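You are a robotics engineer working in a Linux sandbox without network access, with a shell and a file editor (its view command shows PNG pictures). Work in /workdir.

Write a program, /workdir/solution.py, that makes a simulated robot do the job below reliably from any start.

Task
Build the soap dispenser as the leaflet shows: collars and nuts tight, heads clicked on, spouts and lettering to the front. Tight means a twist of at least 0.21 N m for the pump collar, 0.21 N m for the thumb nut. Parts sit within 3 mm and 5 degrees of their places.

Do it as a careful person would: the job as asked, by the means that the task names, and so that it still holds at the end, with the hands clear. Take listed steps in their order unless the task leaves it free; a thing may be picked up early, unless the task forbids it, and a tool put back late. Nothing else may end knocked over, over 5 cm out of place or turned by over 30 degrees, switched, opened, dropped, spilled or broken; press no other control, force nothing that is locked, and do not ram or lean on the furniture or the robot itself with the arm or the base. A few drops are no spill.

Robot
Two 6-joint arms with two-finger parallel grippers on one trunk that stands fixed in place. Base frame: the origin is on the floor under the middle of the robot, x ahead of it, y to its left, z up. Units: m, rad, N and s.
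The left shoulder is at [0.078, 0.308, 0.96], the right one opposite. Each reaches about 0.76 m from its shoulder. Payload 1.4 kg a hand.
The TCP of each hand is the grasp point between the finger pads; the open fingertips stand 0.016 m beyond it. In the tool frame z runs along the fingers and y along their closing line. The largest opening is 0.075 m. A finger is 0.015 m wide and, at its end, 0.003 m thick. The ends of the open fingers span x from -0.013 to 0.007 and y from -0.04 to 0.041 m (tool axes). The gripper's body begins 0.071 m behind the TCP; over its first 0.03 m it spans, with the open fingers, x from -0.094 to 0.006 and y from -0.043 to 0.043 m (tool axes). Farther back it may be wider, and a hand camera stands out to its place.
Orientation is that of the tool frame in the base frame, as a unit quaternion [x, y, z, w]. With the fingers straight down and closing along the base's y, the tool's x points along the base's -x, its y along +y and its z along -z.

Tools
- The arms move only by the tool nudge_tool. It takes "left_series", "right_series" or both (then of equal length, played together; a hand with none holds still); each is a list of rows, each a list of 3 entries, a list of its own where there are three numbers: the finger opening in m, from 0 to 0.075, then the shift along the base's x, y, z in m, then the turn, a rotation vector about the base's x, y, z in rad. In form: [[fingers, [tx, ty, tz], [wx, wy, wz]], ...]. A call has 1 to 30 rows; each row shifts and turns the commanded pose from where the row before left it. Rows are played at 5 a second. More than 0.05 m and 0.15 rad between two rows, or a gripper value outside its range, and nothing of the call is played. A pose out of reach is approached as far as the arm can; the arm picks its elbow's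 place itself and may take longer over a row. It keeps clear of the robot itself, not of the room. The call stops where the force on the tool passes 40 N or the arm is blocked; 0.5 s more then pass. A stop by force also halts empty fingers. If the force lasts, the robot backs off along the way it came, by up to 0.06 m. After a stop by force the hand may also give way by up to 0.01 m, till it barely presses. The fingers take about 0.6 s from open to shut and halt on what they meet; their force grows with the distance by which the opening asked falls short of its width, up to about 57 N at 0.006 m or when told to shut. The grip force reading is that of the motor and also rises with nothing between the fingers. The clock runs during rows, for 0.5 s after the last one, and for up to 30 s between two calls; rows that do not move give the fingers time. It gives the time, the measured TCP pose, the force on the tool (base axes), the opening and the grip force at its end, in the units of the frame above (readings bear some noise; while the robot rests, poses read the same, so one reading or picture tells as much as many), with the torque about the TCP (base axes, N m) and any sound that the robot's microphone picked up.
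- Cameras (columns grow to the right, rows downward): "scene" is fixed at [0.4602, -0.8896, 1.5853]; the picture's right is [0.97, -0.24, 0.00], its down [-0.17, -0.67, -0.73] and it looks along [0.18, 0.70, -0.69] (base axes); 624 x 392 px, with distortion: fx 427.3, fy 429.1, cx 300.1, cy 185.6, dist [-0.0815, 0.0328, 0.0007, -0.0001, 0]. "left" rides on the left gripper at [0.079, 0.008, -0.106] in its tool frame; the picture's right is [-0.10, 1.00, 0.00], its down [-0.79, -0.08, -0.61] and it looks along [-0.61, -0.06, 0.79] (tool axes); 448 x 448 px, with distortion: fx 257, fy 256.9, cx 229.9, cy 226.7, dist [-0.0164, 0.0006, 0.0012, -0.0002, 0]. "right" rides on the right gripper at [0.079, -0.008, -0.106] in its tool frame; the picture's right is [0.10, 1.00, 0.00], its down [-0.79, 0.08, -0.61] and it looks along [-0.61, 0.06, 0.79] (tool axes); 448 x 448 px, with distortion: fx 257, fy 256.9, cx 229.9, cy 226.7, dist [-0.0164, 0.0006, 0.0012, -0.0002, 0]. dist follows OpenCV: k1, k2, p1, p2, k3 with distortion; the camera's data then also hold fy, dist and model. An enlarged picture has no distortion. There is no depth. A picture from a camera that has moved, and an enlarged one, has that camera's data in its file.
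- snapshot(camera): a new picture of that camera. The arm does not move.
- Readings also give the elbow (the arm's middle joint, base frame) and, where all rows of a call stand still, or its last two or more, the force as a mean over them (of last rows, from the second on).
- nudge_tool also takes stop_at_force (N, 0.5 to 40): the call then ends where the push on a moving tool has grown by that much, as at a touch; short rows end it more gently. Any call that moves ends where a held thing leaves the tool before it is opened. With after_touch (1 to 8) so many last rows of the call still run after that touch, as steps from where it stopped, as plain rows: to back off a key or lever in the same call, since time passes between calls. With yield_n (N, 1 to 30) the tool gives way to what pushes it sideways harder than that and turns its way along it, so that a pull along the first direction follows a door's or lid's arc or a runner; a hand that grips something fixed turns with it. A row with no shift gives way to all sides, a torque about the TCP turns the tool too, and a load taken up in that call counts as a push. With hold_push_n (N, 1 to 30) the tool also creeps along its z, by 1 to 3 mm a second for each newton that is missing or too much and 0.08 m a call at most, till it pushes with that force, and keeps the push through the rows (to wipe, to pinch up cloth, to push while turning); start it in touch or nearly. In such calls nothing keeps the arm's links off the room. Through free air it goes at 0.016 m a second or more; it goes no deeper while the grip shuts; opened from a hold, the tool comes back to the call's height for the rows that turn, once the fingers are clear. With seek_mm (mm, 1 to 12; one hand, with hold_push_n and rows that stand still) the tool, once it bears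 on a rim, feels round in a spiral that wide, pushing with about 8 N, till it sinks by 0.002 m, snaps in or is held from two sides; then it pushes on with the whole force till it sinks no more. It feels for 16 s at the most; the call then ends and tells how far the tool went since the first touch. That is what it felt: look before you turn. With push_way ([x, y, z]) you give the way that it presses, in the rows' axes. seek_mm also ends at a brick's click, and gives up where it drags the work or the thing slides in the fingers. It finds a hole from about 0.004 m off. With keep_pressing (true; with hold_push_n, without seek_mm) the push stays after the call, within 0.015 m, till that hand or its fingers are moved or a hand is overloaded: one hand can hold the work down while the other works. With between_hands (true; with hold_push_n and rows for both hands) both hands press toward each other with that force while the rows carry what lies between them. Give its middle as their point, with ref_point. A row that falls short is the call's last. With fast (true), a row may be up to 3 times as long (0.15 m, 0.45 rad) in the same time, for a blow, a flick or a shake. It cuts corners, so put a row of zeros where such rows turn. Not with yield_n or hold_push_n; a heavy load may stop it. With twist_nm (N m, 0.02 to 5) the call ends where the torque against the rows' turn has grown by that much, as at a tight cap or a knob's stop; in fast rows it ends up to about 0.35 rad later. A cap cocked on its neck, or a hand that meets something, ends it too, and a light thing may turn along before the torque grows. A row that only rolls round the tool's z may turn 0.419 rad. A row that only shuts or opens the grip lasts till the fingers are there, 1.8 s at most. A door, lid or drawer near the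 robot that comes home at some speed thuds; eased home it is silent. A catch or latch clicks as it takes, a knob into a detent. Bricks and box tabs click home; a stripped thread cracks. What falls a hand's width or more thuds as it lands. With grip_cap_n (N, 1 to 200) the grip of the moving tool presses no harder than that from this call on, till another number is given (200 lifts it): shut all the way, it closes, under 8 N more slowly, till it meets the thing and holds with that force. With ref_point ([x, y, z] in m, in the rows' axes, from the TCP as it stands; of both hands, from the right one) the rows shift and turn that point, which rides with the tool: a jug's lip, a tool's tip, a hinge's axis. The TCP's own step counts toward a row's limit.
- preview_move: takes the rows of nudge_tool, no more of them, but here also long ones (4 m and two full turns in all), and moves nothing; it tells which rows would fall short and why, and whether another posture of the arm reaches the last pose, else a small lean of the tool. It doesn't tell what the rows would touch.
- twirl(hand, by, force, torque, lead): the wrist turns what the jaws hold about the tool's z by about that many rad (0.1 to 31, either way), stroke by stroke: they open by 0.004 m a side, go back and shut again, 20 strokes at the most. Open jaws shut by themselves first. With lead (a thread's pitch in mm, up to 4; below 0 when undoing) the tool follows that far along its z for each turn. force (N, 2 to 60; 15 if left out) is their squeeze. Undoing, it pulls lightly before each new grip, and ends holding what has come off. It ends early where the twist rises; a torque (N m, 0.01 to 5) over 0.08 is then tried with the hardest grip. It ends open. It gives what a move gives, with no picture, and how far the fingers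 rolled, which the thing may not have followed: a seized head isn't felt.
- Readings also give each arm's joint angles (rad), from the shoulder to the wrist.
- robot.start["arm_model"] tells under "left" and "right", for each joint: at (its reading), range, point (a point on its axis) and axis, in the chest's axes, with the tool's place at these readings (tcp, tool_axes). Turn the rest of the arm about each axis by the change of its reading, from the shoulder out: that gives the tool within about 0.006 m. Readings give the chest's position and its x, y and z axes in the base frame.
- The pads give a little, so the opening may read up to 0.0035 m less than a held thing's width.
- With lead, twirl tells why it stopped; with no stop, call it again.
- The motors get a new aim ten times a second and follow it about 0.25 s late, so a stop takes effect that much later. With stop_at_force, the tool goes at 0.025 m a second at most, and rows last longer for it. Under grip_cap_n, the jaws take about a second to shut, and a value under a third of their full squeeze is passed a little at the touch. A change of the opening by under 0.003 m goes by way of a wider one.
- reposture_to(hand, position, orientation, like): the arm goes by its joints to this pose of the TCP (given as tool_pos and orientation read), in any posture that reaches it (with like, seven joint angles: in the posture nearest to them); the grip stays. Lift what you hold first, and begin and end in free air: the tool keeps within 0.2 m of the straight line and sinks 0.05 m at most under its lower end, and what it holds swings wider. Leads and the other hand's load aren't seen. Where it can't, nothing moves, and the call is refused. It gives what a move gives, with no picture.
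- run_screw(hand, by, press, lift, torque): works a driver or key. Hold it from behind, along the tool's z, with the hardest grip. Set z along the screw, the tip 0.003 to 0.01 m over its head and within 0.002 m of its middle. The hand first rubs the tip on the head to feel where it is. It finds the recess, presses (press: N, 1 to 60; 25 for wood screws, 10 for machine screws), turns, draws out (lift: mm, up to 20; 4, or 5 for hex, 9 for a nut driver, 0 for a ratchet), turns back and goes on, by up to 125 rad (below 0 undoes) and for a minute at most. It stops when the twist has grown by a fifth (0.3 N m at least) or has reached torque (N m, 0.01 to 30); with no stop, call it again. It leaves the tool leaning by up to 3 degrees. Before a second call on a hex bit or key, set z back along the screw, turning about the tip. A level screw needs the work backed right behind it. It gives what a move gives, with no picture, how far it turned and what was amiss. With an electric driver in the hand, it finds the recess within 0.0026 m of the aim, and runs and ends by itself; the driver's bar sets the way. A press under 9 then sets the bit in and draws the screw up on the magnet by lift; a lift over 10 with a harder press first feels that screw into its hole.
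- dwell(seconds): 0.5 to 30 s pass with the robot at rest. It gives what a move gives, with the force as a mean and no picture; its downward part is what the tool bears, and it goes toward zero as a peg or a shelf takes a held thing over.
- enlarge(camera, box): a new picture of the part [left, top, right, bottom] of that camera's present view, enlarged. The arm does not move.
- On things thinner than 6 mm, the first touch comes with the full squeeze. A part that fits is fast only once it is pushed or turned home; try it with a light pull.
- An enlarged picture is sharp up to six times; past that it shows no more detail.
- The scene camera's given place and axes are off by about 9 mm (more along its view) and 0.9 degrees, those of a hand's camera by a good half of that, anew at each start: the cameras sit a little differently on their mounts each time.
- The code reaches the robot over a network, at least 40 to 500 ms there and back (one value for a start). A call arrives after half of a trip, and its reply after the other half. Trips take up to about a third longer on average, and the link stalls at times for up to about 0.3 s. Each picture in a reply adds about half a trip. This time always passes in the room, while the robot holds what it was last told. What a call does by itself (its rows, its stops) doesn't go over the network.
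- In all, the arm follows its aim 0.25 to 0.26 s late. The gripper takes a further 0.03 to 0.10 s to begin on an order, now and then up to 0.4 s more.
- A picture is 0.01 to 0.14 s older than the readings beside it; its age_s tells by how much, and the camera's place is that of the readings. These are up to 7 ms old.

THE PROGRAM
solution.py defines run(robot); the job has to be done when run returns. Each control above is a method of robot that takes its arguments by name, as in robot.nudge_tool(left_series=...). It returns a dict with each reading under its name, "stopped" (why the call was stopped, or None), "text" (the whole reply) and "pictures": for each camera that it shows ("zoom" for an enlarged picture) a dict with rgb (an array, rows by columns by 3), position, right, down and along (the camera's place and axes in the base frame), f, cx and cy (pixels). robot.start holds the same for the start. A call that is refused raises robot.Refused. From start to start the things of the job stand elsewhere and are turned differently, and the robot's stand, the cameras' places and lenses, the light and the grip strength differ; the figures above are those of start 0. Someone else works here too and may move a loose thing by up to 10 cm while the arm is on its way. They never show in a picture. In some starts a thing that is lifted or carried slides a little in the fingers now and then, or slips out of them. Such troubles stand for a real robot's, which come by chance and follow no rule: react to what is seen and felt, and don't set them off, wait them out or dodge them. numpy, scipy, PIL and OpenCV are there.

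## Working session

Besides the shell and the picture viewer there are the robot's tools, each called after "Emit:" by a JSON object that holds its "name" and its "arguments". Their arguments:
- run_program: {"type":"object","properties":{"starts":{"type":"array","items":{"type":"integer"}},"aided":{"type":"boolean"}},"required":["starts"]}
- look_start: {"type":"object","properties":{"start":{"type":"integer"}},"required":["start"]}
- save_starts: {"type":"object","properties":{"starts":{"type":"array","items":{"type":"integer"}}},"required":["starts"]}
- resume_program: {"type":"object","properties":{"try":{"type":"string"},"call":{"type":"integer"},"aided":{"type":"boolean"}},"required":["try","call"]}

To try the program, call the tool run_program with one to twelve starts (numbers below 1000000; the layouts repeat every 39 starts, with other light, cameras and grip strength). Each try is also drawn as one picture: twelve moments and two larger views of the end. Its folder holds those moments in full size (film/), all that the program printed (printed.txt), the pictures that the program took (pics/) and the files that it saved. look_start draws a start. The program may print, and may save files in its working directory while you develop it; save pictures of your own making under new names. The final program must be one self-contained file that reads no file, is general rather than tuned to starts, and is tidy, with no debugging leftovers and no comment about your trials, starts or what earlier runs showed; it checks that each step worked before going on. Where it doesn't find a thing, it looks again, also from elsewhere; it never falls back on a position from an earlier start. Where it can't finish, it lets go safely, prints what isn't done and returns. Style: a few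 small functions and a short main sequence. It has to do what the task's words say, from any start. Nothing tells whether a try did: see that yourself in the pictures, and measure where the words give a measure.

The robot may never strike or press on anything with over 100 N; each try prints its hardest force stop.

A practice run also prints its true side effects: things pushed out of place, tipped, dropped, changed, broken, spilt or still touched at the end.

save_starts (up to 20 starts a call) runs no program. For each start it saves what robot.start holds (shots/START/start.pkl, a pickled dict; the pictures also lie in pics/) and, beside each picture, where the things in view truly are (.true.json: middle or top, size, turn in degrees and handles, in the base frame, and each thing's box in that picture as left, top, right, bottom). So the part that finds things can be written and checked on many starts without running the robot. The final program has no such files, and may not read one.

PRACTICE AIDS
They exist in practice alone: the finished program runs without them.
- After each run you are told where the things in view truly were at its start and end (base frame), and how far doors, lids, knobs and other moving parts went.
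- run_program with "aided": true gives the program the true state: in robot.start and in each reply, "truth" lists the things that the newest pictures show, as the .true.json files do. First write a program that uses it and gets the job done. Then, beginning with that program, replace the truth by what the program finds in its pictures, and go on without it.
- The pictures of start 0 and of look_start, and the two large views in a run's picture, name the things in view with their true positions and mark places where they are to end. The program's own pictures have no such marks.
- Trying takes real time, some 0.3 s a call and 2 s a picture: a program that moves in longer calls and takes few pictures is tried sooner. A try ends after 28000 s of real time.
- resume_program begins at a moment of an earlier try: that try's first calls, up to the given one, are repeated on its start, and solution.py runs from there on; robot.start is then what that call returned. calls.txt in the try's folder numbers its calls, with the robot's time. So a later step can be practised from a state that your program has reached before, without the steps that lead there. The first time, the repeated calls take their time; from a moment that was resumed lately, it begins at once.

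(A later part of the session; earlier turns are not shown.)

```bash
cd /workdir && cat src/f_move.py src/g_plan.py
```

```text
# ---------------------------------------------------------------- moving without touching

def obstacles(cell, *but):
    fixed = [(cell.trunk, np.eye(4))]
    if cell.mats[1].local is not None:
        fixed.append((cell.room, cell.mats[1].pose()))
    if cell.bracket in cell.missing:
        fixed.append((cell.keep_out, shift(*cell.missing[cell.bracket][:2], TABLE)))
    return fixed + bodies_of(cell.known(*but))


def bodies_of(things):
    return [(thing.shape, thing.pose()) for thing in things]


def surroundings(cell, arm):
    return obstacles(cell, arm.held) + cell.other(arm).bodies(45)


def clearance(balls, poses, bodies, far=.05):
    """For each pose, the least distance from spheres in its frame to these bodies."""
    centres = balls[:, :3] @ poses[:, :3, :3].swapaxes(1, 2) + poses[:, None, :3, 3]
    radii, room = np.tile(balls[:, 3], (len(poses), 1)), np.full(centres.shape[:2], far)
    for shape, pose in bodies:
        local = apply(inv(pose), centres)
        near = (abs(local - shape.middle()) < np.ptp(shape.points, axis=0) / 2 + far + radii[..., None]).all(2)
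        room[near] = np.minimum(room[near], shape.distance(local[near]) - radii[near])
    return room.min(1)


def as_balls(points):
    return np.c_[points, np.zeros(len(points))]


def laden_balls(arm):
    load = [as_balls(apply(arm.held.local, arm.held.shape.cloud))] if arm.held else []
    return np.concatenate([hand_balls(arm.width), hand_balls(max(arm.width, arm.opening)), *load])


def raised(arm, T, height):
    """A pose within reach that is like T, but at least so high."""
    outward = unit((T[:3, 3] - arm.base) * [1, 1, 0])
    lift = UP * max(height - T[Z, 3], 0)
    options = np.array([nudged(T, np.r_[lift - .06 * k * outward * DEG * 6, np.cross(outward, UP) * k * 3 * DEG])
                        for k in range(16)])
    return options[np.minimum(arm.slack(options), .03).argmax()]


def room_along(arm, corners, bodies):
    """The tool poses on a way through some corners, and the room that each body and the wall leave in them."""
    joints = [arm.joints(), *map(within_limits, solve_joints(arm.base, np.array(corners)))]
    joints = np.concatenate([np.linspace(a, b, int(abs(b - a).max() / .03) + 2) for a, b in zip(joints, joints[1:])])
    poses, balls = np.array([joint_frames(arm.base, q)[-1] for q in joints]), laden_balls(arm)
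    return poses, np.array([clearance(balls, poses, [body]) for body in bodies] + [arm.wall_room(joints) + .01])


def rate_way(arm, corners, bodies):
    """The length of a way through tool poses, and a cost for flying close or low."""
    (poses, room), balls = room_along(arm, corners, bodies), laden_balls(arm)
    steps = np.diff(poses[:, :3, 3], axis=0)
    along = np.r_[0, np.cumsum(np.linalg.norm(steps, axis=1))]
    wanted = np.minimum(np.minimum(room[:, :1] - .002 + .2 * along, room[:, -1:] - .002 + .2 * (along[-1] - along)), .028)
    lack = np.maximum(wanted - room, 0) * np.where(room < .006, 2, 1 - np.clip(room, 0, .03) / .04)
    low = (poses[1:, Z, :3] @ balls[:, :3].T - balls[:, 3]).min(1) + poses[1:, Z, 3] < TABLE + .135
    return along[-1], 60 * lack.max(1).sum() + 3 * max(np.linalg.norm(steps[low, :2], axis=1).sum() - .05, 0)


def strikes(cell, arm, corners):
    room = room_along(arm, corners, obstacles(cell, arm.held)[1:] + cell.other(arm).bodies(10))[1]
    return (room.min(1) < np.minimum(room[:, [0, -1]].min(1), 0) - .002).any()


def ways_to(cell, arm, target):
    """Ways in order of simplicity, each with the risk at which the search may end after it."""
    yield [target], .02
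    for height in np.arange(.85, 1.11, .05):
        start, end = (raised(arm, T, height) for T in (arm.pose(), target))
        yield [start, end, target], .05 + .5 * (height - .85)
    for count in range(60):
        height = cell.dice.uniform(.9, 1.1)
        vias = [nudged(raised(arm, T, height), cell.dice.normal(0, doubt(40, 0, 8, 12))) for T in (arm.pose(), target)]
        vias = [vias[0], home(arm), vias[1]] if count % 3 == 0 else vias
        if (arm.slack(np.array(vias)) > 0).all():
            yield [*vias, target], .5 + count / 40


def go(cell, arm, target, hold=3):
    """Takes the hand to a pose by a short way that keeps clear of everything."""
    bodies, ways = surroundings(cell, arm), []
    for corners, bearable in ways_to(cell, arm, target):
        length, risk = rate_way(arm, corners, bodies)
        ways.append((length + risk, risk, corners))
        if min(ways, key=lambda way: way[0])[1] < bearable:
            break
    for _, _, corners in sorted(ways, key=lambda way: way[0]):
        if not strikes(cell, arm, corners):
            return arm.sweep(corners, hold=hold)
    raise Trouble(f'the {arm.name} hand has no free way')


def home(arm):
    return hand_at([.27, .36 if arm.side > 0 else -.44, 1.07], 0, 15 * DEG)


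def take_turn(cell, arm):
    """Sends the other arm home before this one works."""
    other = cell.other(arm)
    if np.linalg.norm(gap(other.pose(), home(other))[:3]) > .06:
        go(cell, other, home(other), hold=0)


def vantage(cell, arm, point, distance, yaw=0., pitch=15., room=.035, drawback=lambda eye: 0):
    """A free pose from which the camera sees a point well, near the given yaw off the arm's line and pitch."""
    line = np.arctan2(*(point - arm.base)[1::-1])
    options = np.array(list(itertools.product(range(-90, 91, 15), range(-16, 57, 8), (8, 16, 24), (1, 1.15, 1.3, 1.6))))
    poses = np.array([hand_at([0, 0, 0], line + a * DEG, b * DEG) for a, b, _, _ in options])
    sight = np.c_[-np.sin(options[:, 2] * DEG), 0 * options[:, 2], np.cos(options[:, 2] * DEG)] * options[:, 3:] * distance
    poses[:, :3, 3] = point - np.einsum('nij,nj->ni', poses[:, :3, :3], sight + arm.mount[:3, 3])
    costs = (((options - [yaw, pitch, 18, 1]) / [30, 15, 10, .25]) ** 2).sum(1)
    order = np.argsort(costs)
    order = order[arm.slack(poses[order]) > .06][:300]
    order = order[clearance(laden_balls(arm), poses[order], surroundings(cell, arm), room + .001) > room]
    least, best = np.inf, None
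    for k in itertools.takewhile(lambda k: costs[k] < least, order):
        cost = costs[k] + drawback(apply(poses[k], arm.mount[:3, 3]))
        if cost < least:
            least, best = cost, poses[k]
    return best


def view_from(cell, arm, point, distance, yaw=0., pitch=15., room=.035):
    take_turn(cell, arm)
    pose = vantage(cell, arm, np.asarray(point), distance, yaw, pitch, room)
    if pose is not None:
        go(cell, arm, pose)
    return pose is not None


# ---------------------------------------------------------------- finding things

def centre(thing):
    return apply(thing.pose(), thing.shape.middle())


def within(point, radius):
    return lambda places: np.linalg.norm((places - point)[:, :2], axis=1) < radius


def on_table(cell):
    def region(places):
        x, y, _ = apply(inv(cell.mats[1].pose()), places).T
        return (x > -.29) & (x < np.where(y > .42, .22, .07)) & (y > -.4) & (y < WALL)
    return region


def search_near(cell, arm, thing, place, radius=.03, **options):
    """Searches for a thing around a place, from near by and enlarged, and learns from what is seen."""
    size = np.linalg.norm(np.ptp(thing.shape.points, axis=0))
    for yaw in 0, 40:
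        if view_from(cell, arm, place, .17 + radius + .55 * size, yaw, 10, .05):
            view = arm.photograph(place[None], radius + .55 * size)
            fit = cell.discover(view, arm, thing, within(place, radius + size / 4), nests=nests(cell, thing), **options)
            if fit:
                cell.belief.learn(arm.camera, thing, fit.pose, fit.weight, fit.pull)
                return True
    thing.forget()
    return False


def comb(cell, things, lookouts, region, distance=.4, **options):
    """Looks at places (arm, point, yaw) one after another until all these things are found."""
    for arm, point, yaw in lookouts:
        if things and view_from(cell, arm, point, distance, yaw, 10):
            view = arm.photograph()
            glimpsed = [thing for thing in things if cell.discover(view, arm, thing, region, **options)]
            found = [thing for thing in glimpsed if search_near(cell, arm, thing, centre(thing), **options)]
            things = [thing for thing in things if thing not in found]
    if things:
        raise Trouble('cannot find the ' + ', '.join(thing.name for thing in things))


def calibrate(cell, arm, mat):
    """Finds how the camera sits, finds the arm's mat, and learns the joints' errors from several views of it."""
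    for opening in .02, .04, .03, .012:
        arm.grip(opening)
        if cell.measure_fingers(arm) and opening > .02:
            break
    arm.opening = WIDEST
    lookouts = [(arm, [x, y * arm.side, TABLE], 0) for y in (.3, .45, .15) for x in (.43, .55, .33)]
    comb(cell, [mat], lookouts, lambda places: places[:, Y] * arm.side > 0, .46, sector=20 * DEG)
    for yaw, pitch, distance in (0, 30, .4), (-60, 15, .38), (-30, -5, .36), (60, 15, .38), (30, 35, .36):
        if view_from(cell, arm, centre(mat) * [1, 1, 0] + UP * TABLE, distance, yaw, pitch, .05):
            cell.look(arm, mat)


def nests(cell, thing):
    """Where a part may sit in the kit's holders or, once it was lost, in its seat: (parent, pose in it)."""
    (left, right), found = cell.mats, []
    if thing in cell.plates:
        found = [(left, shift(.075, y, 0)) for y in (.09, 0, -.09)]
    if thing in cell.inserts:
        found = [(right, shift(0, y, .0035)) for y in (.062, 0, -.062)]
    if thing is cell.bar:
        found = [(left, shift(0, 0, .008))]
    if thing in cell.missing and (seat := cell.seats.get(thing)) and seat.parent.placed():
        found += [(seat.parent, seat.local @ shift(0, 0, z)) for z in np.arange(0, min(seat.entry, .016), .002)]
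    return found


def take_stock(cell, arm, mat, things):
    """Finds the small parts on a mat; gives those that are not there."""
    middle = centre(mat) * [1, 1, 0] + UP * TABLE
    for yaw, ahead in (0, .02), (0, .12), (-35, .06), (35, .06):
        if things and view_from(cell, arm, middle + [ahead, 0, ahead / 2], .3, yaw):
            view = arm.photograph(apply(mat.pose(), mat.shape.points), .02)
            cell.measure(view, arm, mat)
            for thing in list(things):
                region = lambda places: (cell.floor(places) == cell.mats.index(mat)) & (not nests(cell, thing))
                fit = cell.discover(view, arm, thing, region, nests=nests(cell, thing))
                if fit:
                    cell.belief.learn(arm.camera, thing, fit.pose, fit.weight, fit.pull)
                    things.remove(thing)
    return things


def table_lookouts(cell, point):
    """Places from which to search the table, those near a point first."""
    places = apply(cell.mats[1].pose(), [(x, y, 0) for x in (-.17, .03) for y in (-.2, .05, .3, .55, .8)])
    places = sorted(places, key=lambda place: np.linalg.norm(place - point))
    return [(cell.arms[int(place[Y] < -.05)], place, yaw) for yaw in (0, 45, -45) for place in places]


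def survey(cell):
    for arm in cell.arms:
        arm.sweep([home(arm)])
    calibrate(cell, cell.right, cell.mats[1])
    cell.left.wall = apply(cell.mats[1].pose(), [-.1, WALL, 0])[Y]
    calibrate(cell, cell.left, cell.mats[0])
    cell.mats[0].shape = left_mat_shape()
    missing = take_stock(cell, cell.right, cell.mats[1], cell.inserts + cell.collars + cell.nuts + cell.heads)
    between_mats = (centre(cell.mats[0]) + centre(cell.mats[1])) / 2 * [1, 1, 0] + UP * TABLE
    lookouts = [(cell.right, between_mats, 0), *table_lookouts(cell, between_mats)]
    comb(cell, [cell.bracket], lookouts, on_table(cell), .42)
    for arm in cell.right, cell.left:
        if view_from(cell, arm, centre(cell.bracket), .36, 0, 20):
            cell.look(arm, cell.bracket)
    missing += take_stock(cell, cell.left, cell.mats[0], cell.plates + [cell.bar])
    comb(cell, cell.refills + missing, table_lookouts(cell, centre(cell.mats[0]) + [.1, 0, 0]), on_table(cell), .4)


# ---------------------------------------------------------------- choosing grips and stopovers

def pitch_of(tools):
    return np.arctan2(-tools[..., Z, X], -tools[..., Z, Z])


def backed_off(tools, distance):
    """Tool poses drawn back and up from what the open fingers are around."""
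    out = tools.copy()
    out[..., :3, 3] += distance * unit(UP - tools[..., :3, Z])
    return out


def pose_costs(arm, tools, *also):
    """How awkward tool poses are for an arm that must also reach some others; infinite if it cannot."""
    slack = np.min([arm.slack(poses) for poses in (tools, *also)], 0)
    tilt = ((pitch_of(tools) - 20 * DEG) / (35 * DEG)) ** 2 + (tools[..., Z, Y] / .4) ** 2
    roll = (solve_joints(arm.base, tools)[..., 5] / 1.8) ** 2
    return np.where(slack > .03, (.12 / (abs(slack) + .03)) ** 2 + tilt + roll, np.inf)


def crowding(tools, opening, bodies):
    """A cost for how near the open hand comes to these bodies; infinite if it touches them."""
    balls, costs = hand_balls(opening), 0
    for part, margin, weight in (balls[:, Z] > -.035, .01, 1), (balls[:, Z] < -.035, .014, 5):
        room = np.array([clearance(balls[part], tools, [body], margin) for body in bodies])
        costs = costs + np.where(room.min(0) > 0, weight * ((1 - room / margin) ** 2).sum(0), np.inf)
    return costs


def grip_costs(cell, thing, grips, poses, rise, ignored=()):
    """The cost of holding a thing in each of these poses (rows) with each arm and grip (columns)."""
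    tools, widths, extras, _ = map(np.array, zip(*grips))
    tools, bodies = poses[:, None] @ tools, obstacles(cell, thing, *ignored)
    costs = np.stack([pose_costs(arm, tools, shift(rise * UP) @ tools, backed_off(tools, .06)) for arm in cell.arms], 1)
    lowest = (tools[..., Z, :3] @ BODY_BALLS[:, :3].T - BODY_BALLS[:, 3]).min(-1) * MM + tools[..., Z, 3]
    costs += np.where(lowest > TABLE, extras, np.inf)[:, None]
    costs[:, [arm.held not in (None, thing) for arm in cell.arms]] = np.inf
    for width in np.unique(widths):
        rows, columns = np.nonzero(np.isfinite(costs).any(1) & (widths == width))
        costs[rows, :, columns] += crowding(tools[rows, columns], width + .012, bodies)[:, None]
    return costs.reshape(len(poses), -1)


def free_places(cell, thing, region=lambda places: True, count=5):
    """Poses in which a thing could rest on open, level ground, all ways round."""
    grid = np.array(list(itertools.product(np.arange(-.2, .12, .02), np.arange(.1, .98, .02), [0])))
    places = apply(cell.mats[1].pose(), grid)
    reach = np.ptp(thing.shape.points, axis=0).max() / 2
    floors = np.array([cell.floor(places + step) for step in circle(reach, 0, count=8)])
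    places[:, Z] = TABLE + MAT * (floors[0] >= 0)
    spots = np.array([shift(place + .024 * UP) for place in places])
    bodies = [body for body in obstacles(cell, thing) if body[0] is not cell.room]
    room = clearance(np.array([[0, 0, .1, 0]]), spots, [(cell.room, cell.mats[1].pose())], .12)
    for shape, pose in bodies:
        points = apply(pose, shape.cloud)
        points = points[points[:, Z] > TABLE + MAT + .003]
        if len(points):
            room = np.minimum(room, np.linalg.norm(places[:, None, :2] - points[:, :2], axis=2).min(1))
    far = np.min([np.linalg.norm((places - arm.base)[:, :2], axis=1) for arm in cell.arms], 0)
    fit = (np.ptp(floors, axis=0) == 0) & (room > reach + .012) & region(places)
    scores = np.where(fit, 1 + room - 2 * (far - .38) ** 2, -1)
    return np.array([shift(places[k]) @ turn(Z, yaw) @ rest for k in peaks(scores, places, .07, count)
                     for yaw in np.arange(0, 360, 20) * DEG for rest in thing.shape.rests]).reshape(-1, 4, 4)


def lift_out(cell, thing):
    """How far a thing must rise straight up to come free of what it sits in."""
    if thing.parent is cell.seats[thing].parent:
        return cell.seats[thing].clear + .01
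    return .128 if thing.parent and thing in cell.inserts else .022


def first_grips(cell, thing, ignored=()):
    """The grips to choose from, and what it costs to begin with each of them in each hand."""
    if thing.parent not in cell.arms:
        grips = thing.shape.grips
        return grips, grip_costs(cell, thing, grips, thing.pose()[None], lift_out(cell, thing), ignored)[0]
    grips = [Grip(inv(thing.local), thing.parent.width), *thing.shape.grips]
    return grips, np.where(np.arange(2 * len(grips)) == cell.arms.index(thing.parent) * len(grips), 0, np.inf)


def plan_move(cell, thing, goals, rise):
    """The arm and grip for the first move towards one of the goal poses, where it ends, and whether that is the goal."""
    grips, start = first_grips(cell, thing)
    ends, onward = goals, grip_costs(cell, thing, grips, goals, rise)
    if (start + onward).min() > 6 and len(stops := free_places(cell, thing)):
        ends, resting = np.r_[goals, stops], grip_costs(cell, thing, grips, stops, .02)
        for _ in range(3):
            onward = np.r_[onward[:len(goals)], resting + 3 + (resting + onward.min(0)).min(1)[:, None]]
    end, option = np.unravel_index((start + onward).argmin(), onward.shape)
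    if not np.isfinite(start[option] + onward[end, option]):
        raise Trouble(f'no grip brings the {thing.name} to its place')
    side, index = divmod(option, len(grips))
    return cell.arms[side], grips[index], ends[end], end < len(goals)
```

```bash
cd /workdir && cat src/h_hand.py src/i_screw.py
```

```text
# ---------------------------------------------------------------- picking up and putting down

CLOSE = np.array([.5 * MM, .5 * MM, 1.5 * MM, 1.2 * DEG, 1.2 * DEG, .8 * DEG])
IN_HAND = np.array([1.5 * MM, .4 * MM, 1.5 * MM, 1 * DEG, 2.5 * DEG, 1 * DEG])
SLIDE = IN_HAND * [1, .1, 1, .1, 1, .1]
EMPTY = .0012     # the opening of fingers that have shut on nothing


def see(cell, arm, thing, spread):
    for more in 0, doubt(4, 2, 4, 4):
        thing.loosen(spread + more)
        if cell.look(arm, thing)[0]:
            return
    raise Lost(thing)


def reach_around(cell, arm, thing, grip):
    """Brings the open fingers around a thing, looking at it on the way."""
    target = lambda distance: backed_off(thing.pose() @ grip.tool, distance)
    above = min(apply(thing.pose(), thing.shape.points)[:, Z].max() - target(0)[Z, 3], .04)
    roomy = lambda extra: clearance(hand_balls(grip.width + extra), target(.004)[None], obstacles(cell, thing)) > .003
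    take_turn(cell, arm)
    arm.opening = min(grip.width + next(filter(roomy, (.026, .018)), .012), WIDEST)
    go(cell, arm, target(above + .04))
    see(cell, arm, thing, doubt(3, .2, .2, 3))
    arm.slide(target(above + .015), target(.002))
    see(cell, arm, thing, doubt(1, .2, .2, 1))
    arm.trim(target(0), PINCH, CLOSE * [2, 2, 1, 2, 2, 2] * grip.play)
    if np.linalg.norm(arm.miss(target(0), PINCH, 0)[0][:3]) > .004 * grip.play:
        thing.shape.grips = [other for other in thing.shape.grips if other is not grip]
        raise Trouble(f'the fingers do not get around the {thing.name}')


def pick(cell, arm, thing, grip):
    rise = lift_out(cell, thing)
    reach_around(cell, arm, thing, grip)
    off = apply(inv(arm.pose()) @ thing.pose() @ grip.tool, PINCH) - PINCH
    arm.grip(0)
    if not -.005 < arm.width - grip.width < .003:
        raise Lost(thing)
    thing.put(arm, shift(off * [1, 0, 1]) @ inv(grip.tool), IN_HAND, PINCH)
    arm.held = thing
    arm.slide(shift(rise * UP) @ arm.pose())
    check_hold(cell, arm)


def has_slid(cell, view, arm):
    """Whether a view shows the held thing away from where it is believed to sit in the fingers."""
    thing, lever = arm.held, adjoint(inv(arm.held.local) @ shift(PINCH))
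    cell.hang_screens(view, arm, thing)
    expected, cov = cell.belief.expect(arm.camera, thing)
    wide = cov + lever * (4 * SLIDE) ** 2 @ lever.T
    near, far = Fit(view, thing.shape, expected, expected, wide, 2), best_fit(view, thing.shape, expected, wide)
    fit = far if far and far.merit() > 1.2 * near.merit() else near
    off = log6(inv(expected) @ fit.pose)
    return fit.merit() < GOOD_FIT or off @ fit.weight @ np.linalg.solve(np.eye(6) + cov @ fit.weight, off) > 16


def check_hold(cell, arm):
    """Measures how the held thing sits in the fingers, which may have changed."""
    thing = arm.held
    for spread, margin in (.4, .016), (4, .03):
        thing.loosen(spread * SLIDE, PINCH)
        view = arm.photograph(apply(thing.pose(), thing.shape.points), margin)
        if spread < 1 and has_slid(cell, view, arm):
            thing.loosen(4 * SLIDE, PINCH)
        if arm.width > EMPTY and cell.measure(view, arm, thing):
            return
    raise Lost(thing)


def let_go(cell, arm, width, away=.06):
    arm.relax(width + .012)
    arm.held = None
    take_turn(cell, arm)
    arm.slide(backed_off(arm.pose(), away))


def set_down(cell, arm, pose):
    """Stands or lays the held thing on the table."""
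    thing = arm.held
    target = lambda height: shift(height * UP) @ pose @ inv(thing.local)
    go(cell, arm, target(.025))
    check_hold(cell, arm)
    arm.slide(target(.004), pace=.15)
    arm.sink(.02, 2)
    thing.put(None, shift(*(thing.pose() - pose)[:2, 3], 0) @ pose, doubt(2, 1, 1, 2))
    let_go(cell, arm, arm.width + .01)
    see(cell, arm, thing, doubt(4, .2, .2, 4))


def post_observer(cell, arm, points):
    """Brings the other camera to where it sees these points across this one's line of sight; gives all viewers."""
    other, middle, bodies = cell.other(arm), points.mean(0), obstacles(cell, arm.held) + arm.bodies()
    sight = unit(middle - arm.camera.pose()[:3, 3])

    def drawback(eye):
        hidden = [shape.hides(apply(inv(pose), points), apply(inv(pose), eye), 0) for shape, pose in bodies]
        return 16 * np.any(hidden, 0).mean() + 12 * (unit(middle - eye) @ sight) ** 2

    pose = vantage(cell, other, middle, .29, -20 * other.side, 20, .04, drawback)
    if pose is None:
        return [arm]
    go(cell, other, pose)
    return [other, arm]


def around_mouth(thing, seat, reach):
    """Points of a part that is about to go into its seat, within reach of the rim."""
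    points = apply(seat.pose() @ shift((seat.entry + .003) * UP), thing.shape.cloud)
    return points[abs(points[:, Z] - seat.pose()[Z, 3] - seat.mouth) < reach]


def watch_seat(cell, viewers, thing, seat, wide=False):
    """Measures a part and the things around its seat, in one picture for each viewer; gives those seen."""
    points = around_mouth(thing, seat, .09)
    near = [other for other in cell.known(thing, *cell.mats) if other.parent not in (None, *cell.mats)
            and other.shape.distance(apply(inv(other.pose()), points)).min() < .03]
    things = list(dict.fromkeys([cell.bracket] * wide + [seat.parent, *near, thing]))
    points = np.concatenate([points, *(apply(each.pose(), each.shape.points) for each in (cell.bracket, thing) * wide)])
    cell.bracket.loosen(doubt(.5, .05, .05, .2))
    spots = [points]
    if thing is cell.bar and not wide:
        spots = [apply(seat.pose(), [(0, y * MM, z) for z in (-.02, .035)]) for y in POSTS]
    return {each for arm in viewers for spot in spots
            for each in itertools.compress(things, cell.look(arm, *things, at=spot, margin=.025))}


def keep_watch(cell, viewers, seat, wide=False):
    """Watches the seat of the last viewer's part, and makes sure of the part or the bracket if one is not seen."""
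    thing = viewers[-1].held
    seen = watch_seat(cell, viewers, thing, seat, wide)
    if thing not in seen:
        check_hold(cell, viewers[-1])
    if not seen - {thing} or wide and cell.bracket not in seen:
        see(cell, viewers[0], cell.bracket, doubt(2, .1, .1, 1))


def over_seat(thing, seat, height, aside=(0, 0)):
    """The tool pose that holds a part so high over its seat."""
    return seat.pose() @ shift(*aside, height) @ inv(thing.local)


def line_up(cell, viewers, seat, aside):
    """Steers the held part by sight until sinking would bring it into its seat."""
    arm, thing = viewers[-1], viewers[-1].held
    allowed = CLOSE * ([1, 1, 1.5, .5, .5, .3] if thing is cell.bar else [1, 1, 1.5, 1, 1, 1])
    arm.slide(over_seat(thing, seat, seat.entry + .008, aside), pace=.2)
    for count in range(6):
        keep_watch(cell, [arm] if count % 3 and thing is not cell.bar else viewers, seat)
        if seat.height(thing) < seat.entry + .0015:
            arm.slide(over_seat(thing, seat, seat.entry + .008, aside), pace=.2)
        tip = apply(thing.local, (seat.mouth - seat.entry) * UP)
        if arm.trim(over_seat(thing, seat, seat.entry, aside), tip, allowed * (1 + count / 5), .004):
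            return


def after_contact(cell, viewers, seat):
    """Measures how high the held part is over its seat, allowing that a touch has shifted it or the bracket."""
    thing = viewers[-1].held
    cell.bracket.loosen(doubt(1.2, .05, .05, .4))
    thing.loosen(SLIDE * [.5, 1, .5, 1, .5, 1], PINCH)
    keep_watch(cell, viewers, seat)
    return seat.height(thing)


def slip_in(cell, viewers, seat):
    arm, depth = viewers[-1], min(.005, .55 * (seat.entry - seat.rest))
    return (arm.sink(seat.height(arm.held) - seat.entry + depth, 4)
            or after_contact(cell, viewers, seat) < seat.entry - depth / 2)


def snap_on(cell, viewers, seat):
    arm = viewers[-1]
    arm.snapped = False
    arm.sink(seat.height(arm.held), 3)
    for force in np.arange(5, 17, 1.5):
        if not arm.snapped:
            arm.press(force)
    return arm.snapped or after_contact(cell, viewers, seat) < .0015


def enter(cell, arm, seat, ease_in):
    """Lines the held part up and eases it into its seat, trying around that place if it meets the rim."""
    thing = arm.held
    go(cell, arm, over_seat(thing, seat, seat.clear + .018))
    check_hold(cell, arm)
    viewers = post_observer(cell, arm, around_mouth(thing, seat, .018)[::2])
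    keep_watch(cell, viewers, seat, wide=True)
    if seat.clear > seat.entry:
        arm.trim(over_seat(thing, seat, seat.clear + .008), thing.local[:3, 3], 3 * CLOSE)
    for aside in np.r_[np.zeros((2, 3)), circle(1.3 * MM, 0, count=4)][:, :2]:
        line_up(cell, viewers, seat, aside)
        if ease_in(cell, viewers, seat):
            return viewers
    raise Trouble(f'the {thing.name} does not go into its seat')


def push_home(cell, viewers, seat):
    """Sinks the held part as far into its seat as it slides, and lets go of it there."""
    arm, thing = viewers[-1], viewers[-1].held
    for force in 2, 5, 8:
        if seat.height(thing) > seat.rest + .004:
            arm.slide(over_seat(thing, seat, seat.rest), pace=.12)
        arm.sink(seat.height(thing) - seat.rest + .005, force)
        if after_contact(cell, viewers, seat) < seat.rest + .002:
            break
    else:
        raise Trouble(f'the {thing.name} sticks {seat.height(thing) / MM:.0f} mm above its seat')
    thing.put(seat.parent, seat.local @ shift(seat.height(thing) * bool(seat.rest) * UP), doubt(.5, .8, .6, 1))
    let_go(cell, arm, arm.width + .002)
    if thing not in watch_seat(cell, [arm], thing, seat):
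        see(cell, arm, thing, doubt(.5, 1.5, 3, 1))


def bring(cell, thing, goals, rise):
    """Gets a thing in a grip that suits one of the goal poses, by way of stopovers; gives the arm and that goal."""
    for _ in range(5):
        arm, grip, end, final = plan_move(cell, thing, goals, rise)
        if not arm.held:
            pick(cell, arm, thing, grip)
        if final:
            return arm, end
        set_down(cell, arm, end)
    raise Trouble(f'cannot bring the {thing.name} to its place')


# ---------------------------------------------------------------- threads and catches

LIGHT_GRIP = 10     # N; it slips before a thread can suffer
TIGHT = .4          # N m beyond the joints' friction


def stroke_poses(cell, arm, thing, pitch):
    """The tool poses, clockwise about a round part's axis, through which a hand can turn it."""
    grip = thing.shape.grips[0]
    point = apply(thing.pose() @ grip.tool, PINCH)
    yaws = np.arctan2(*(point - arm.base)[1::-1]) + np.arange(100, -101, -10) * DEG
    tools = np.array([hand_at(point, yaw, pitch) @ shift(-PINCH) for yaw in yaws])
    free = (arm.slack(tools) > .1) & (clearance(hand_balls(grip.width + .014), tools, obstacles(cell, thing)) > -.003)
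    return tools[11 - np.cumprod(free[10::-1]).sum():10 + np.cumprod(free[10:]).sum()]


def stroke(arm, tools, drop, press, pace):
    """Turns what the fingers hold through these poses, pressing on it as it drops."""
    tools = np.array([shift(-depth * UP) for depth in np.linspace(0, drop, len(tools))]) @ tools
    arm.follow(solve_joints(arm.base, tools[1:]), pace, lead=arm.pushing(-press * UP), fast=pace > 1)


def take_hold(arm, thing, force):
    arm.grip(0, force)
    if not -.004 < arm.width - thing.shape.grips[0].width < .002:
        raise Trouble(f'the fingers have missed the {thing.name}')


def gauge(cell, arm, thing, seat, height, spread=.7):
    """Measures how high a part sits on its thread, given about how high it should."""
    for more in 1, 4:
        thing.put(seat.parent, seat.local @ shift(height * UP), doubt(.15 * more, spread * more, .3 * more ** 2))
        cell.bracket.loosen(doubt(1, .05, .05, .3) * more)
        if {thing} < watch_seat(cell, [arm], thing, seat):
            return seat.height(thing)
    raise Lost(thing)


def swing_back(cell, arm, thing, pitch, share, height):
    """Lets go of a part, turns the hand back to a share of its stroke and gauges the part; gives the stroke from there."""
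    seat = cell.seats[thing]
    arm.relax(thing.shape.grips[0].width + .014)
    thing.local = seat.local @ shift(height * UP)
    tools, before = stroke_poses(cell, arm, thing, pitch), centre(thing)
    if len(tools) < 4:
        raise Trouble(f'the hand has no room to turn the {thing.name}')
    now, goal = np.argmin([np.linalg.norm(gap(arm.pose(), tool)[3:]) for tool in tools]), int(share * len(tools))
    arm.sweep(tools[np.linspace(now, goal, abs(goal - now) + 1, dtype=int)], pace=2.2, fast=True)
    gauge(cell, arm, thing, seat, height)
    tools = shift(centre(thing) - before) @ tools[goal:]
    arm.trim(tools[0], PINCH, CLOSE * [5, 5, 1.6, 3, 3, 5], tries=3)
    return tools


def tighten(arm, thing, friction):
    """Turns a part on in small steps with the hardest grip; tells whether that took the twist of a tight one."""
    take_hold(arm, thing, 200)
    step = shift(centre(thing)) @ turn(Z, -3 * DEG) @ shift(-centre(thing))
    for count in range(18):
        arm.send([solve_joints(arm.base, step @ arm.command)] * 2)
        if arm.twist > friction + TIGHT or (count > 4 and arm.twist < friction + .08):
            break
    return arm.twist > friction + TIGHT


def screw_down(cell, thing, seat):
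    """Runs a part down its thread stroke by stroke and tightens it."""
    arm, pitch = max(itertools.product(cell.arms, np.array([15, 22, 30, 38]) * DEG),
                     key=lambda way: len(stroke_poses(cell, way[0], thing, way[1])) - 15 * way[1])
    tools, width = stroke_poses(cell, arm, thing, pitch), thing.shape.grips[0].width
    if len(tools) < 4:
        raise Trouble(f'no hand can turn the {thing.name}')
    reach_around(cell, arm, thing, Grip(inv(thing.pose()) @ tools[0], width))
    drop, heights, twists, tight = seat.lead * (len(tools) - 1) / 36, [], [.1], False
    for _ in range(int(seat.height(thing) / drop * 1.5) + 12):
        heights.append(max(seat.height(thing), 0))
        tools, left = tools[:max(int(heights[-1] / seat.lead * 36) + 4, 6)], max(heights[-1] - drop, 0)
        take_hold(arm, thing, LIGHT_GRIP)
        stroke(arm, tools, heights[-1] - left, 1.5, 1.5)
        twists.append(arm.twist)
        if left < .5 * MM or (len(heights) > 4 and heights[-5] - heights[-1] < drop):
            swing_back(cell, arm, thing, pitch, .4, left)
            if tight := tighten(arm, thing, np.clip(np.median(twists), .08, .25)):
                break
        tools = swing_back(cell, arm, thing, pitch, 0, left)
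    arm.relax(width + .014)
    height = gauge(cell, arm, thing, seat, seat.height(thing))
    arm.slide(backed_off(arm.pose(), .06))
    if not tight or height > .0018:
        raise Trouble(f'the {thing.name} is not tight, {height / MM:.0f} mm above its seat')
```

```bash
cd /workdir && cat src/j_clear.py src/z_main.py; cat dev/m7.py; cat dev/build.py
```

```text
# ---------------------------------------------------------------- bringing the bracket within reach of both hands

TRAIL = .26     # a bracket dragged by one post trails like a cart with wheels this far behind it


def best_spot(cell):
    """Where the bracket is best built on (x, y, yaw): between the mats, near the table's edge, facing the robot."""
    x, y, _ = cell.mats[1].pose()[:3, 3]
    return np.array([max(x - .205, .39), np.clip(-.02, y + .275, y + .31), 0])


def misplacement(spots, best):
    """Below 1 where the bracket stands well enough."""
    off = spots - best
    off[..., 2] = wrap(off[..., 2])
    return abs(off / [.055, .045, 18 * DEG]).max(-1)


def spot_of(thing):
    return np.r_[thing.pose()[:2, 3], heading(thing.pose())]


def dragged(spots, post, way, length):
    """Where the bracket ends if a post is drawn along a line, at the angle way to the line from the other post."""
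    outward = spots[..., 2] + np.sign(post) * np.pi / 2
    left = 2 * np.arctan(np.tan(way / 2) * np.exp(-length / TRAIL))
    place = (spots[..., 0] + 1j * spots[..., 1] + abs(post) * np.exp(1j * outward)
             + np.exp(1j * (outward + way)) * (length - abs(post) * np.exp(-1j * left)))
    return np.stack([place.real, place.imag, spots[..., 2] + way - left], -1)


def floor_plan(cell):
    """A function that tells how much room the bracket has at spots."""
    grid = np.moveaxis(np.mgrid[.1:.9:.004, -.5:.5:.004, :1], 0, -1)[:, :, 0] + UP * (TABLE + .004)
    room = np.min([thing.shape.distance(apply(inv(thing.pose()), grid))
                   for thing in cell.known(cell.bracket) if not thing.parent], 0)
    local = apply(inv(cell.mats[1].pose()), grid)
    room = np.min([room, cell.room.distance(local + .1 * UP), local[..., X] + .31], 0)
    rim = np.add.outer([-.043, .031], 1j * np.linspace(-.137, .137, 8)).ravel()

    def room_at(spots):
        points = spots[..., :1] + 1j * spots[..., 1:2] + rim * np.exp(1j * spots[..., 2:])
        cells = (np.stack([points.real, points.imag], -1) - grid[0, 0, :2]) / .004 + .5
        rows, columns = np.moveaxis(np.clip(cells.astype(int), 0, np.array(room.shape) - 1), -1, 0)
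        return room[rows, columns].min(-1)
    return room_at


def plan_drags(cell, first_drags):
    """Of the first drags (post, way, length) that a hand can make, the one that starts the shortest series."""
    room_at, best, spots, firsts, costs = floor_plan(cell), best_spot(cell), spot_of(cell.bracket)[None], None, np.zeros(1)
    drags = np.array(np.meshgrid(np.array(POSTS) * MM, np.arange(-120, 121, 15) * DEG, np.arange(.02, .17, .02), indexing='ij'))
    margin = min(room_at(spots)[0] - .004, .008)
    for _ in range(9):
        ends = dragged(spots[:, None, None, None], *drags)
        post = ends[..., :2] + drags[0, ..., None] * np.stack([-np.sin(ends[..., 2]), np.cos(ends[..., 2])], -1)
        reach = np.min([np.linalg.norm(post - arm.base[:2], axis=-1) for arm in cell.arms], 0)
        room = np.minimum.accumulate(room_at(ends), -1)
        free = (room > margin) & (np.maximum.accumulate(reach, -1) < .68)
        parents, *which = np.nonzero(free if firsts is not None else free & first_drags(drags, ends[0], free[0]))
        if not len(parents):
            break
        spots, made = ends[(parents, *which)], drags[(slice(None), *which)].T
        firsts = made if firsts is None else firsts[parents]
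        costs = costs[parents] + np.maximum(.025 - room[(parents, *which)], 0) * 15 + abs(made[:, 1]) ** 4 / 100
        off = misplacement(spots, best)
        if off.min() < .6:
            return firsts[np.where(off < .6, costs + off, np.inf).argmin()]
        order = np.argsort(costs + abs(wrap(spots[:, 2])) / .6 + np.linalg.norm(spots[:, :2] - best[:2], axis=1) / .12)
        kept = order[np.sort(np.unique((spots[order] // [.015, .015, .1]) @ [1, 1e3, 1e6], return_index=True)[1])[:250]]
        spots, firsts, costs = spots[kept], firsts[kept], costs[kept]
    raise Trouble('there is no room to turn the bracket round')


def post_shift(bracket, post, way, length):
    return length * (bracket.pose() @ turn(Z, np.sign(post) * np.pi / 2 + way))[:3, X]


def drag_costs(cell, drags):
    """The cost of each drag (rows) with each arm and grip (columns)."""
    bracket = cell.bracket
    tools, start = np.array([grip.tool for grip in bracket.shape.grips]), bracket.pose()
    poses = np.array([start] + [shift(post_shift(bracket, *drag)) @ start for drag in drags])
    costs = grip_costs(cell, bracket, bracket.shape.grips, poses, 0)
    costs = costs[0] + costs[1:]
    for row, drag, (x, y, yaw) in zip(costs, drags, dragged(spot_of(bracket), *drags.T)):
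        end = inv(shift(x, y, TABLE) @ turn(Z, yaw)) @ shift(post_shift(bracket, *drag)) @ start
        fits = (tools[:, Y, 3] * drag[0] > 0) & (clearance(hand_balls(.024), end @ tools, [(bracket.shape, np.eye(4))]) > 0)
        row[~np.tile(fits, 2)] = np.inf
    return costs


def drag(cell, post, way, length):
    bracket = cell.bracket
    side, index = divmod(drag_costs(cell, np.array([[post, way, length]])).argmin(), len(bracket.shape.grips))
    arm, grip = cell.arms[side], bracket.shape.grips[index]
    reach_around(cell, arm, bracket, grip)
    arm.grip(0, 20)
    start, step, pull = arm.pose(), post_shift(bracket, post, way, length), 3 + 3 * abs(np.cos(way))
    drawn = lambda: unit(step) @ (arm.pose() - start)[:3, 3]
    try:
        for _ in range(4):
            arm.slide(shift(step) @ start, pace=.25, lead=arm.pushing(pull * unit(step)))
            if length - drawn() < .008:
                break
            pull = min(pull + (length - drawn()) / .008, 11)
    finally:
        x, y, yaw = dragged(spot_of(bracket), post, way, drawn())
        bracket.put(None, shift(x, y, TABLE) @ turn(Z, yaw), doubt(5, .5, .2, 7), apply(arm.pose(), PINCH))
    let_go(cell, arm, grip.width + .012, .1)
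    view_from(cell, arm, centre(bracket), .33, 0, 20)
    see(cell, arm, bracket, doubt(2, .2, .1, 1))


def park(cell, thing, region=lambda places: True):
    """Puts a thing out of the way, upright if it can stand; a refill goes beside the left mat."""
    aside = lambda places: (apply(inv(cell.mats[1].pose()), places)[:, Y] > .55) | (thing not in cell.refills)
    places = free_places(cell, thing, lambda places: region(places) & aside(places))
    if not len(places):
        raise Trouble(f'there is no room to put the {thing.name} aside')
    set_down(cell, *bring(cell, thing, places[places[:, Z, Z] > places[:, Z, Z].max() - .1], .02))


def clear_way(cell, thing, goals, rise):
    """Puts aside the loose things that keep the hands from a part or from its goal poses."""
    ends = np.array([centre(thing), goals[0, :3, 3]])
    away = lambda places: np.linalg.norm(places[..., None, :2] - ends[:, :2], axis=-1).min(-1)

    def cost(ignored):
        onward = grip_costs(cell, thing, thing.shape.grips, goals, rise, ignored).min(0)
        return (first_grips(cell, thing, ignored)[1] + np.minimum(onward, 12)).min()

    for _ in range(3):
        near = [other for other in cell.known(thing, cell.bracket, *cell.mats) if not other.parent and away(centre(other)) < .2]
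        if not near or (now := cost([])) < 6 or now <= cost(near) + 5:
            return
        blame = lambda other: (cost([each for each in near if each is not other]), -away(centre(other)))
        park(cell, max(near, key=blame), lambda places: away(places) > .17)


def make_room(cell):
    """Clears the refills from around the bracket and drags it to where both hands can work on it."""
    bracket, placed = cell.bracket, lambda: misplacement(spot_of(cell.bracket), best_spot(cell)) < 1
    for refill in sorted(cell.refills, key=lambda refill: -centre(refill)[Y]):
        near = bracket.shape.distance(apply(inv(bracket.pose()), centre(refill))) < .13
        x, y, _ = apply(inv(cell.mats[1].pose()), centre(refill))
        if not refill.parent and x < .06 and y < .49 and (near or not placed()):
            clear_way(cell, refill, refill.pose()[None], .02)
            park(cell, refill)

    def first_drags(drags, ends, free):
        free = free.copy()
        free[free] = drag_costs(cell, drags[:, free].T).min(1) < 25
        return free

    for _ in range(14):
        if placed():
            return
        drag(cell, *plan_drags(cell, first_drags))
    raise Trouble('the bracket does not come round')


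# ---------------------------------------------------------------- the job

def install(cell, thing):
    seat = cell.seats[thing]
    if not seat.holds(thing):
        goals, rise = seat.pose() @ thing.shape.turns, seat.clear + .018
        if thing.parent not in cell.arms:
            clear_way(cell, thing, goals, rise)
        arm, goal = bring(cell, thing, goals, rise)
        thing.local = thing.local @ inv(goal) @ seat.pose()
        push_home(cell, enter(cell, arm, seat, snap_on if thing in cell.heads else slip_in), seat)
    if not seat.holds(thing):
        raise Trouble(f'the {thing.name} is not in its seat')
    if seat.lead:
        screw_down(cell, thing, seat)


def withdraw(cell, arm):
    """Takes a hand out of whatever it was doing; it keeps only a part that it carries."""
    arm.settle()
    if not arm.held:
        arm.grip(max(arm.opening, arm.width + .012))
    for _ in range(6):
        step = shift(.03 * UP) @ arm.pose() if arm.held else backed_off(arm.pose(), .03)
        if clearance(laden_balls(arm), arm.pose()[None], bodies_of(cell.known(arm.held))) > .02 or arm.slack(step) < 0:
            break
        arm.slide(step)
    arm.settle()


def check_bracket(cell):
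    """Measures the bracket from afar, as it may have been pushed; tells whether it is seen."""
    cell.bracket.loosen(doubt(8, .2, .1, 5))
    return any(view_from(cell, arm, centre(cell.bracket), .36, 0, 20) and cell.look(arm, cell.bracket, margin=.04, least=.24)[0]
               for arm in sorted(cell.arms, key=lambda arm: arm.held is not None))


def lose(cell, thing):
    cell.missing[thing] = np.minimum(centre(thing), [np.inf, np.inf, TABLE + .07])
    thing.forget()
    if thing is cell.bracket and any(refill.parent is thing for refill in cell.refills):
        thing.shape.core = thing.shape.core[abs(thing.shape.core[:, Y]) > .097]


def find_again(cell, thing):
    place = cell.missing[thing]
    arms = sorted(cell.arms, key=lambda arm: (arm.held is not None, np.linalg.norm(place - arm.base)))
    if not any(search_near(cell, arm, thing, place, .12) for arm in arms):
        comb(cell, [thing], table_lookouts(cell, place), on_table(cell))
    del cell.missing[thing]


def recover(cell, trouble, wanted):
    """Frees the hands after a step went wrong, and finds again what has slipped from them or was moved."""
    if isinstance(trouble, Lost) and trouble.thing is not cell.bracket and trouble.thing.parent not in cell.arms:
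        lose(cell, trouble.thing)
    for arm in cell.arms:
        withdraw(cell, arm)
        if arm.held and arm.width < EMPTY:
            lose(cell, arm.held)
            arm.held = None
    if cell.bracket.placed() and not check_bracket(cell):
        lose(cell, cell.bracket)
    for thing in sorted(cell.missing, key=lambda thing: thing is not cell.bracket):
        find_again(cell, thing)
    for arm in cell.arms:
        if arm.held and arm.held not in wanted:
            park(cell, arm.held)
    if wanted and cell.bar.parent is not cell.bracket and misplacement(spot_of(cell.bracket), best_spot(cell)) > 1.3:
        make_room(cell)


def persist(cell, step, *things):
    """Does a step, and after trouble recovers and goes on with it from where things then are."""
    trouble = None
    for _ in range(7):
        try:
            if trouble:
                recover(cell, trouble, things)
            return step(cell, *things)
        except Trouble as problem:
            trouble = problem
    raise trouble


def clear_hands(cell):
    for arm in cell.arms:
        with contextlib.suppress(Trouble):
            withdraw(cell, arm)
            if arm.held and arm.width > EMPTY:
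                park(cell, arm.held)
        with contextlib.suppress(Trouble):
            go(cell, arm, home(arm))


def run(robot):
    cell = Cell(robot)
    parts = list(cell.seats)
    try:
        persist(cell, survey)
        persist(cell, make_room)
        while parts:
            persist(cell, install, parts[0])
            del parts[0]
    except Trouble as trouble:
        print(f'Stopped, as {trouble}. Not done:', ', '.join(part.name for part in parts))
    clear_hands(cell)
for n in ('recover','withdraw','park','make_room','check_bracket','lose','find_again'): traced(n)
_slid=has_slid
def has_slid(cell,view,arm):
    r=_slid(cell,view,arm)
    if r: say('SLID',arm.held.name)
    return r
_settle=Arm.settle
def settle(s):
    n=DEV['n']; a=s.pose(); _settle(s); say('settle',s.name,DEV.get('tool'),fmt6(gap(a,s.pose())))
Arm.settle=settle
_recover=recover
def recover(*a):
    try: return _recover(*a)
    except Trouble as e: say('FAILED recover :',e); print('c%d recover: %s'%(DEV['n'],e)); raise
_drag=drag
def drag(cell,*a):
    want=dragged(spot_of(cell.bracket),*a); say('DRAG',np.array(a)*[1e3,1/DEG,1e3]); _drag(cell,*a); say('DRAGGED',spot_of(cell.bracket)*[1e3,1e3,1/DEG],'wanted',want*[1e3,1e3,1/DEG])
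_persist=persist
def persist(cell,step,*things):
    tag=things[0].name if things else step.__name__.replace('g','make_room') if step.__name__=='g' else step.__name__
    if tag in DEV['done']: return
    def logged(*a):
        try: return step(*a)
        except Trouble as e: say('FAILED',tag,':',e); print('c%d %s: %s'%(DEV['n'],tag,str(e)[:90])); raise
        except Exception as e: say('FAILED',tag,traceback.format_exc()); print('c%d %s: EXC %r'%(DEV['n'],tag,e)); raise Trouble(repr(e))
    _persist(cell,logged,*things); DEV['done'].append(tag); checkpoint(cell,tag,done=list(DEV['done']))
def dev_main(cell,state):
    global Cell
    DEV['done']=list(state['extra'].get('done',['survey'])) if state else []
    if state: cell.mats[0].shape=left_mat_shape()
    Cell=lambda robot:cell; real_run(None)
import sys,glob,zlib,base64
# build.py main.py [checkpoint]  -> dev solution ;  build.py final
src=''.join(open(f).read() for f in sorted(glob.glob('/workdir/src/[a-z]_*.py')))
if sys.argv[1]!='final':
    st=base64.b85encode(zlib.compress(open(sys.argv[2],'rb').read())).decode() if len(sys.argv)>2 else ''
    src+=open('/workdir/dev/wrap.py').read()+open('/workdir/dev/tr2.py').read()+open(sys.argv[1]).read()+'\nSTATE = %r\n'%st
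compile(src,'solution.py','exec'); open('/workdir/solution.py','w').write(src); print(src.count('\n'),'lines')
```

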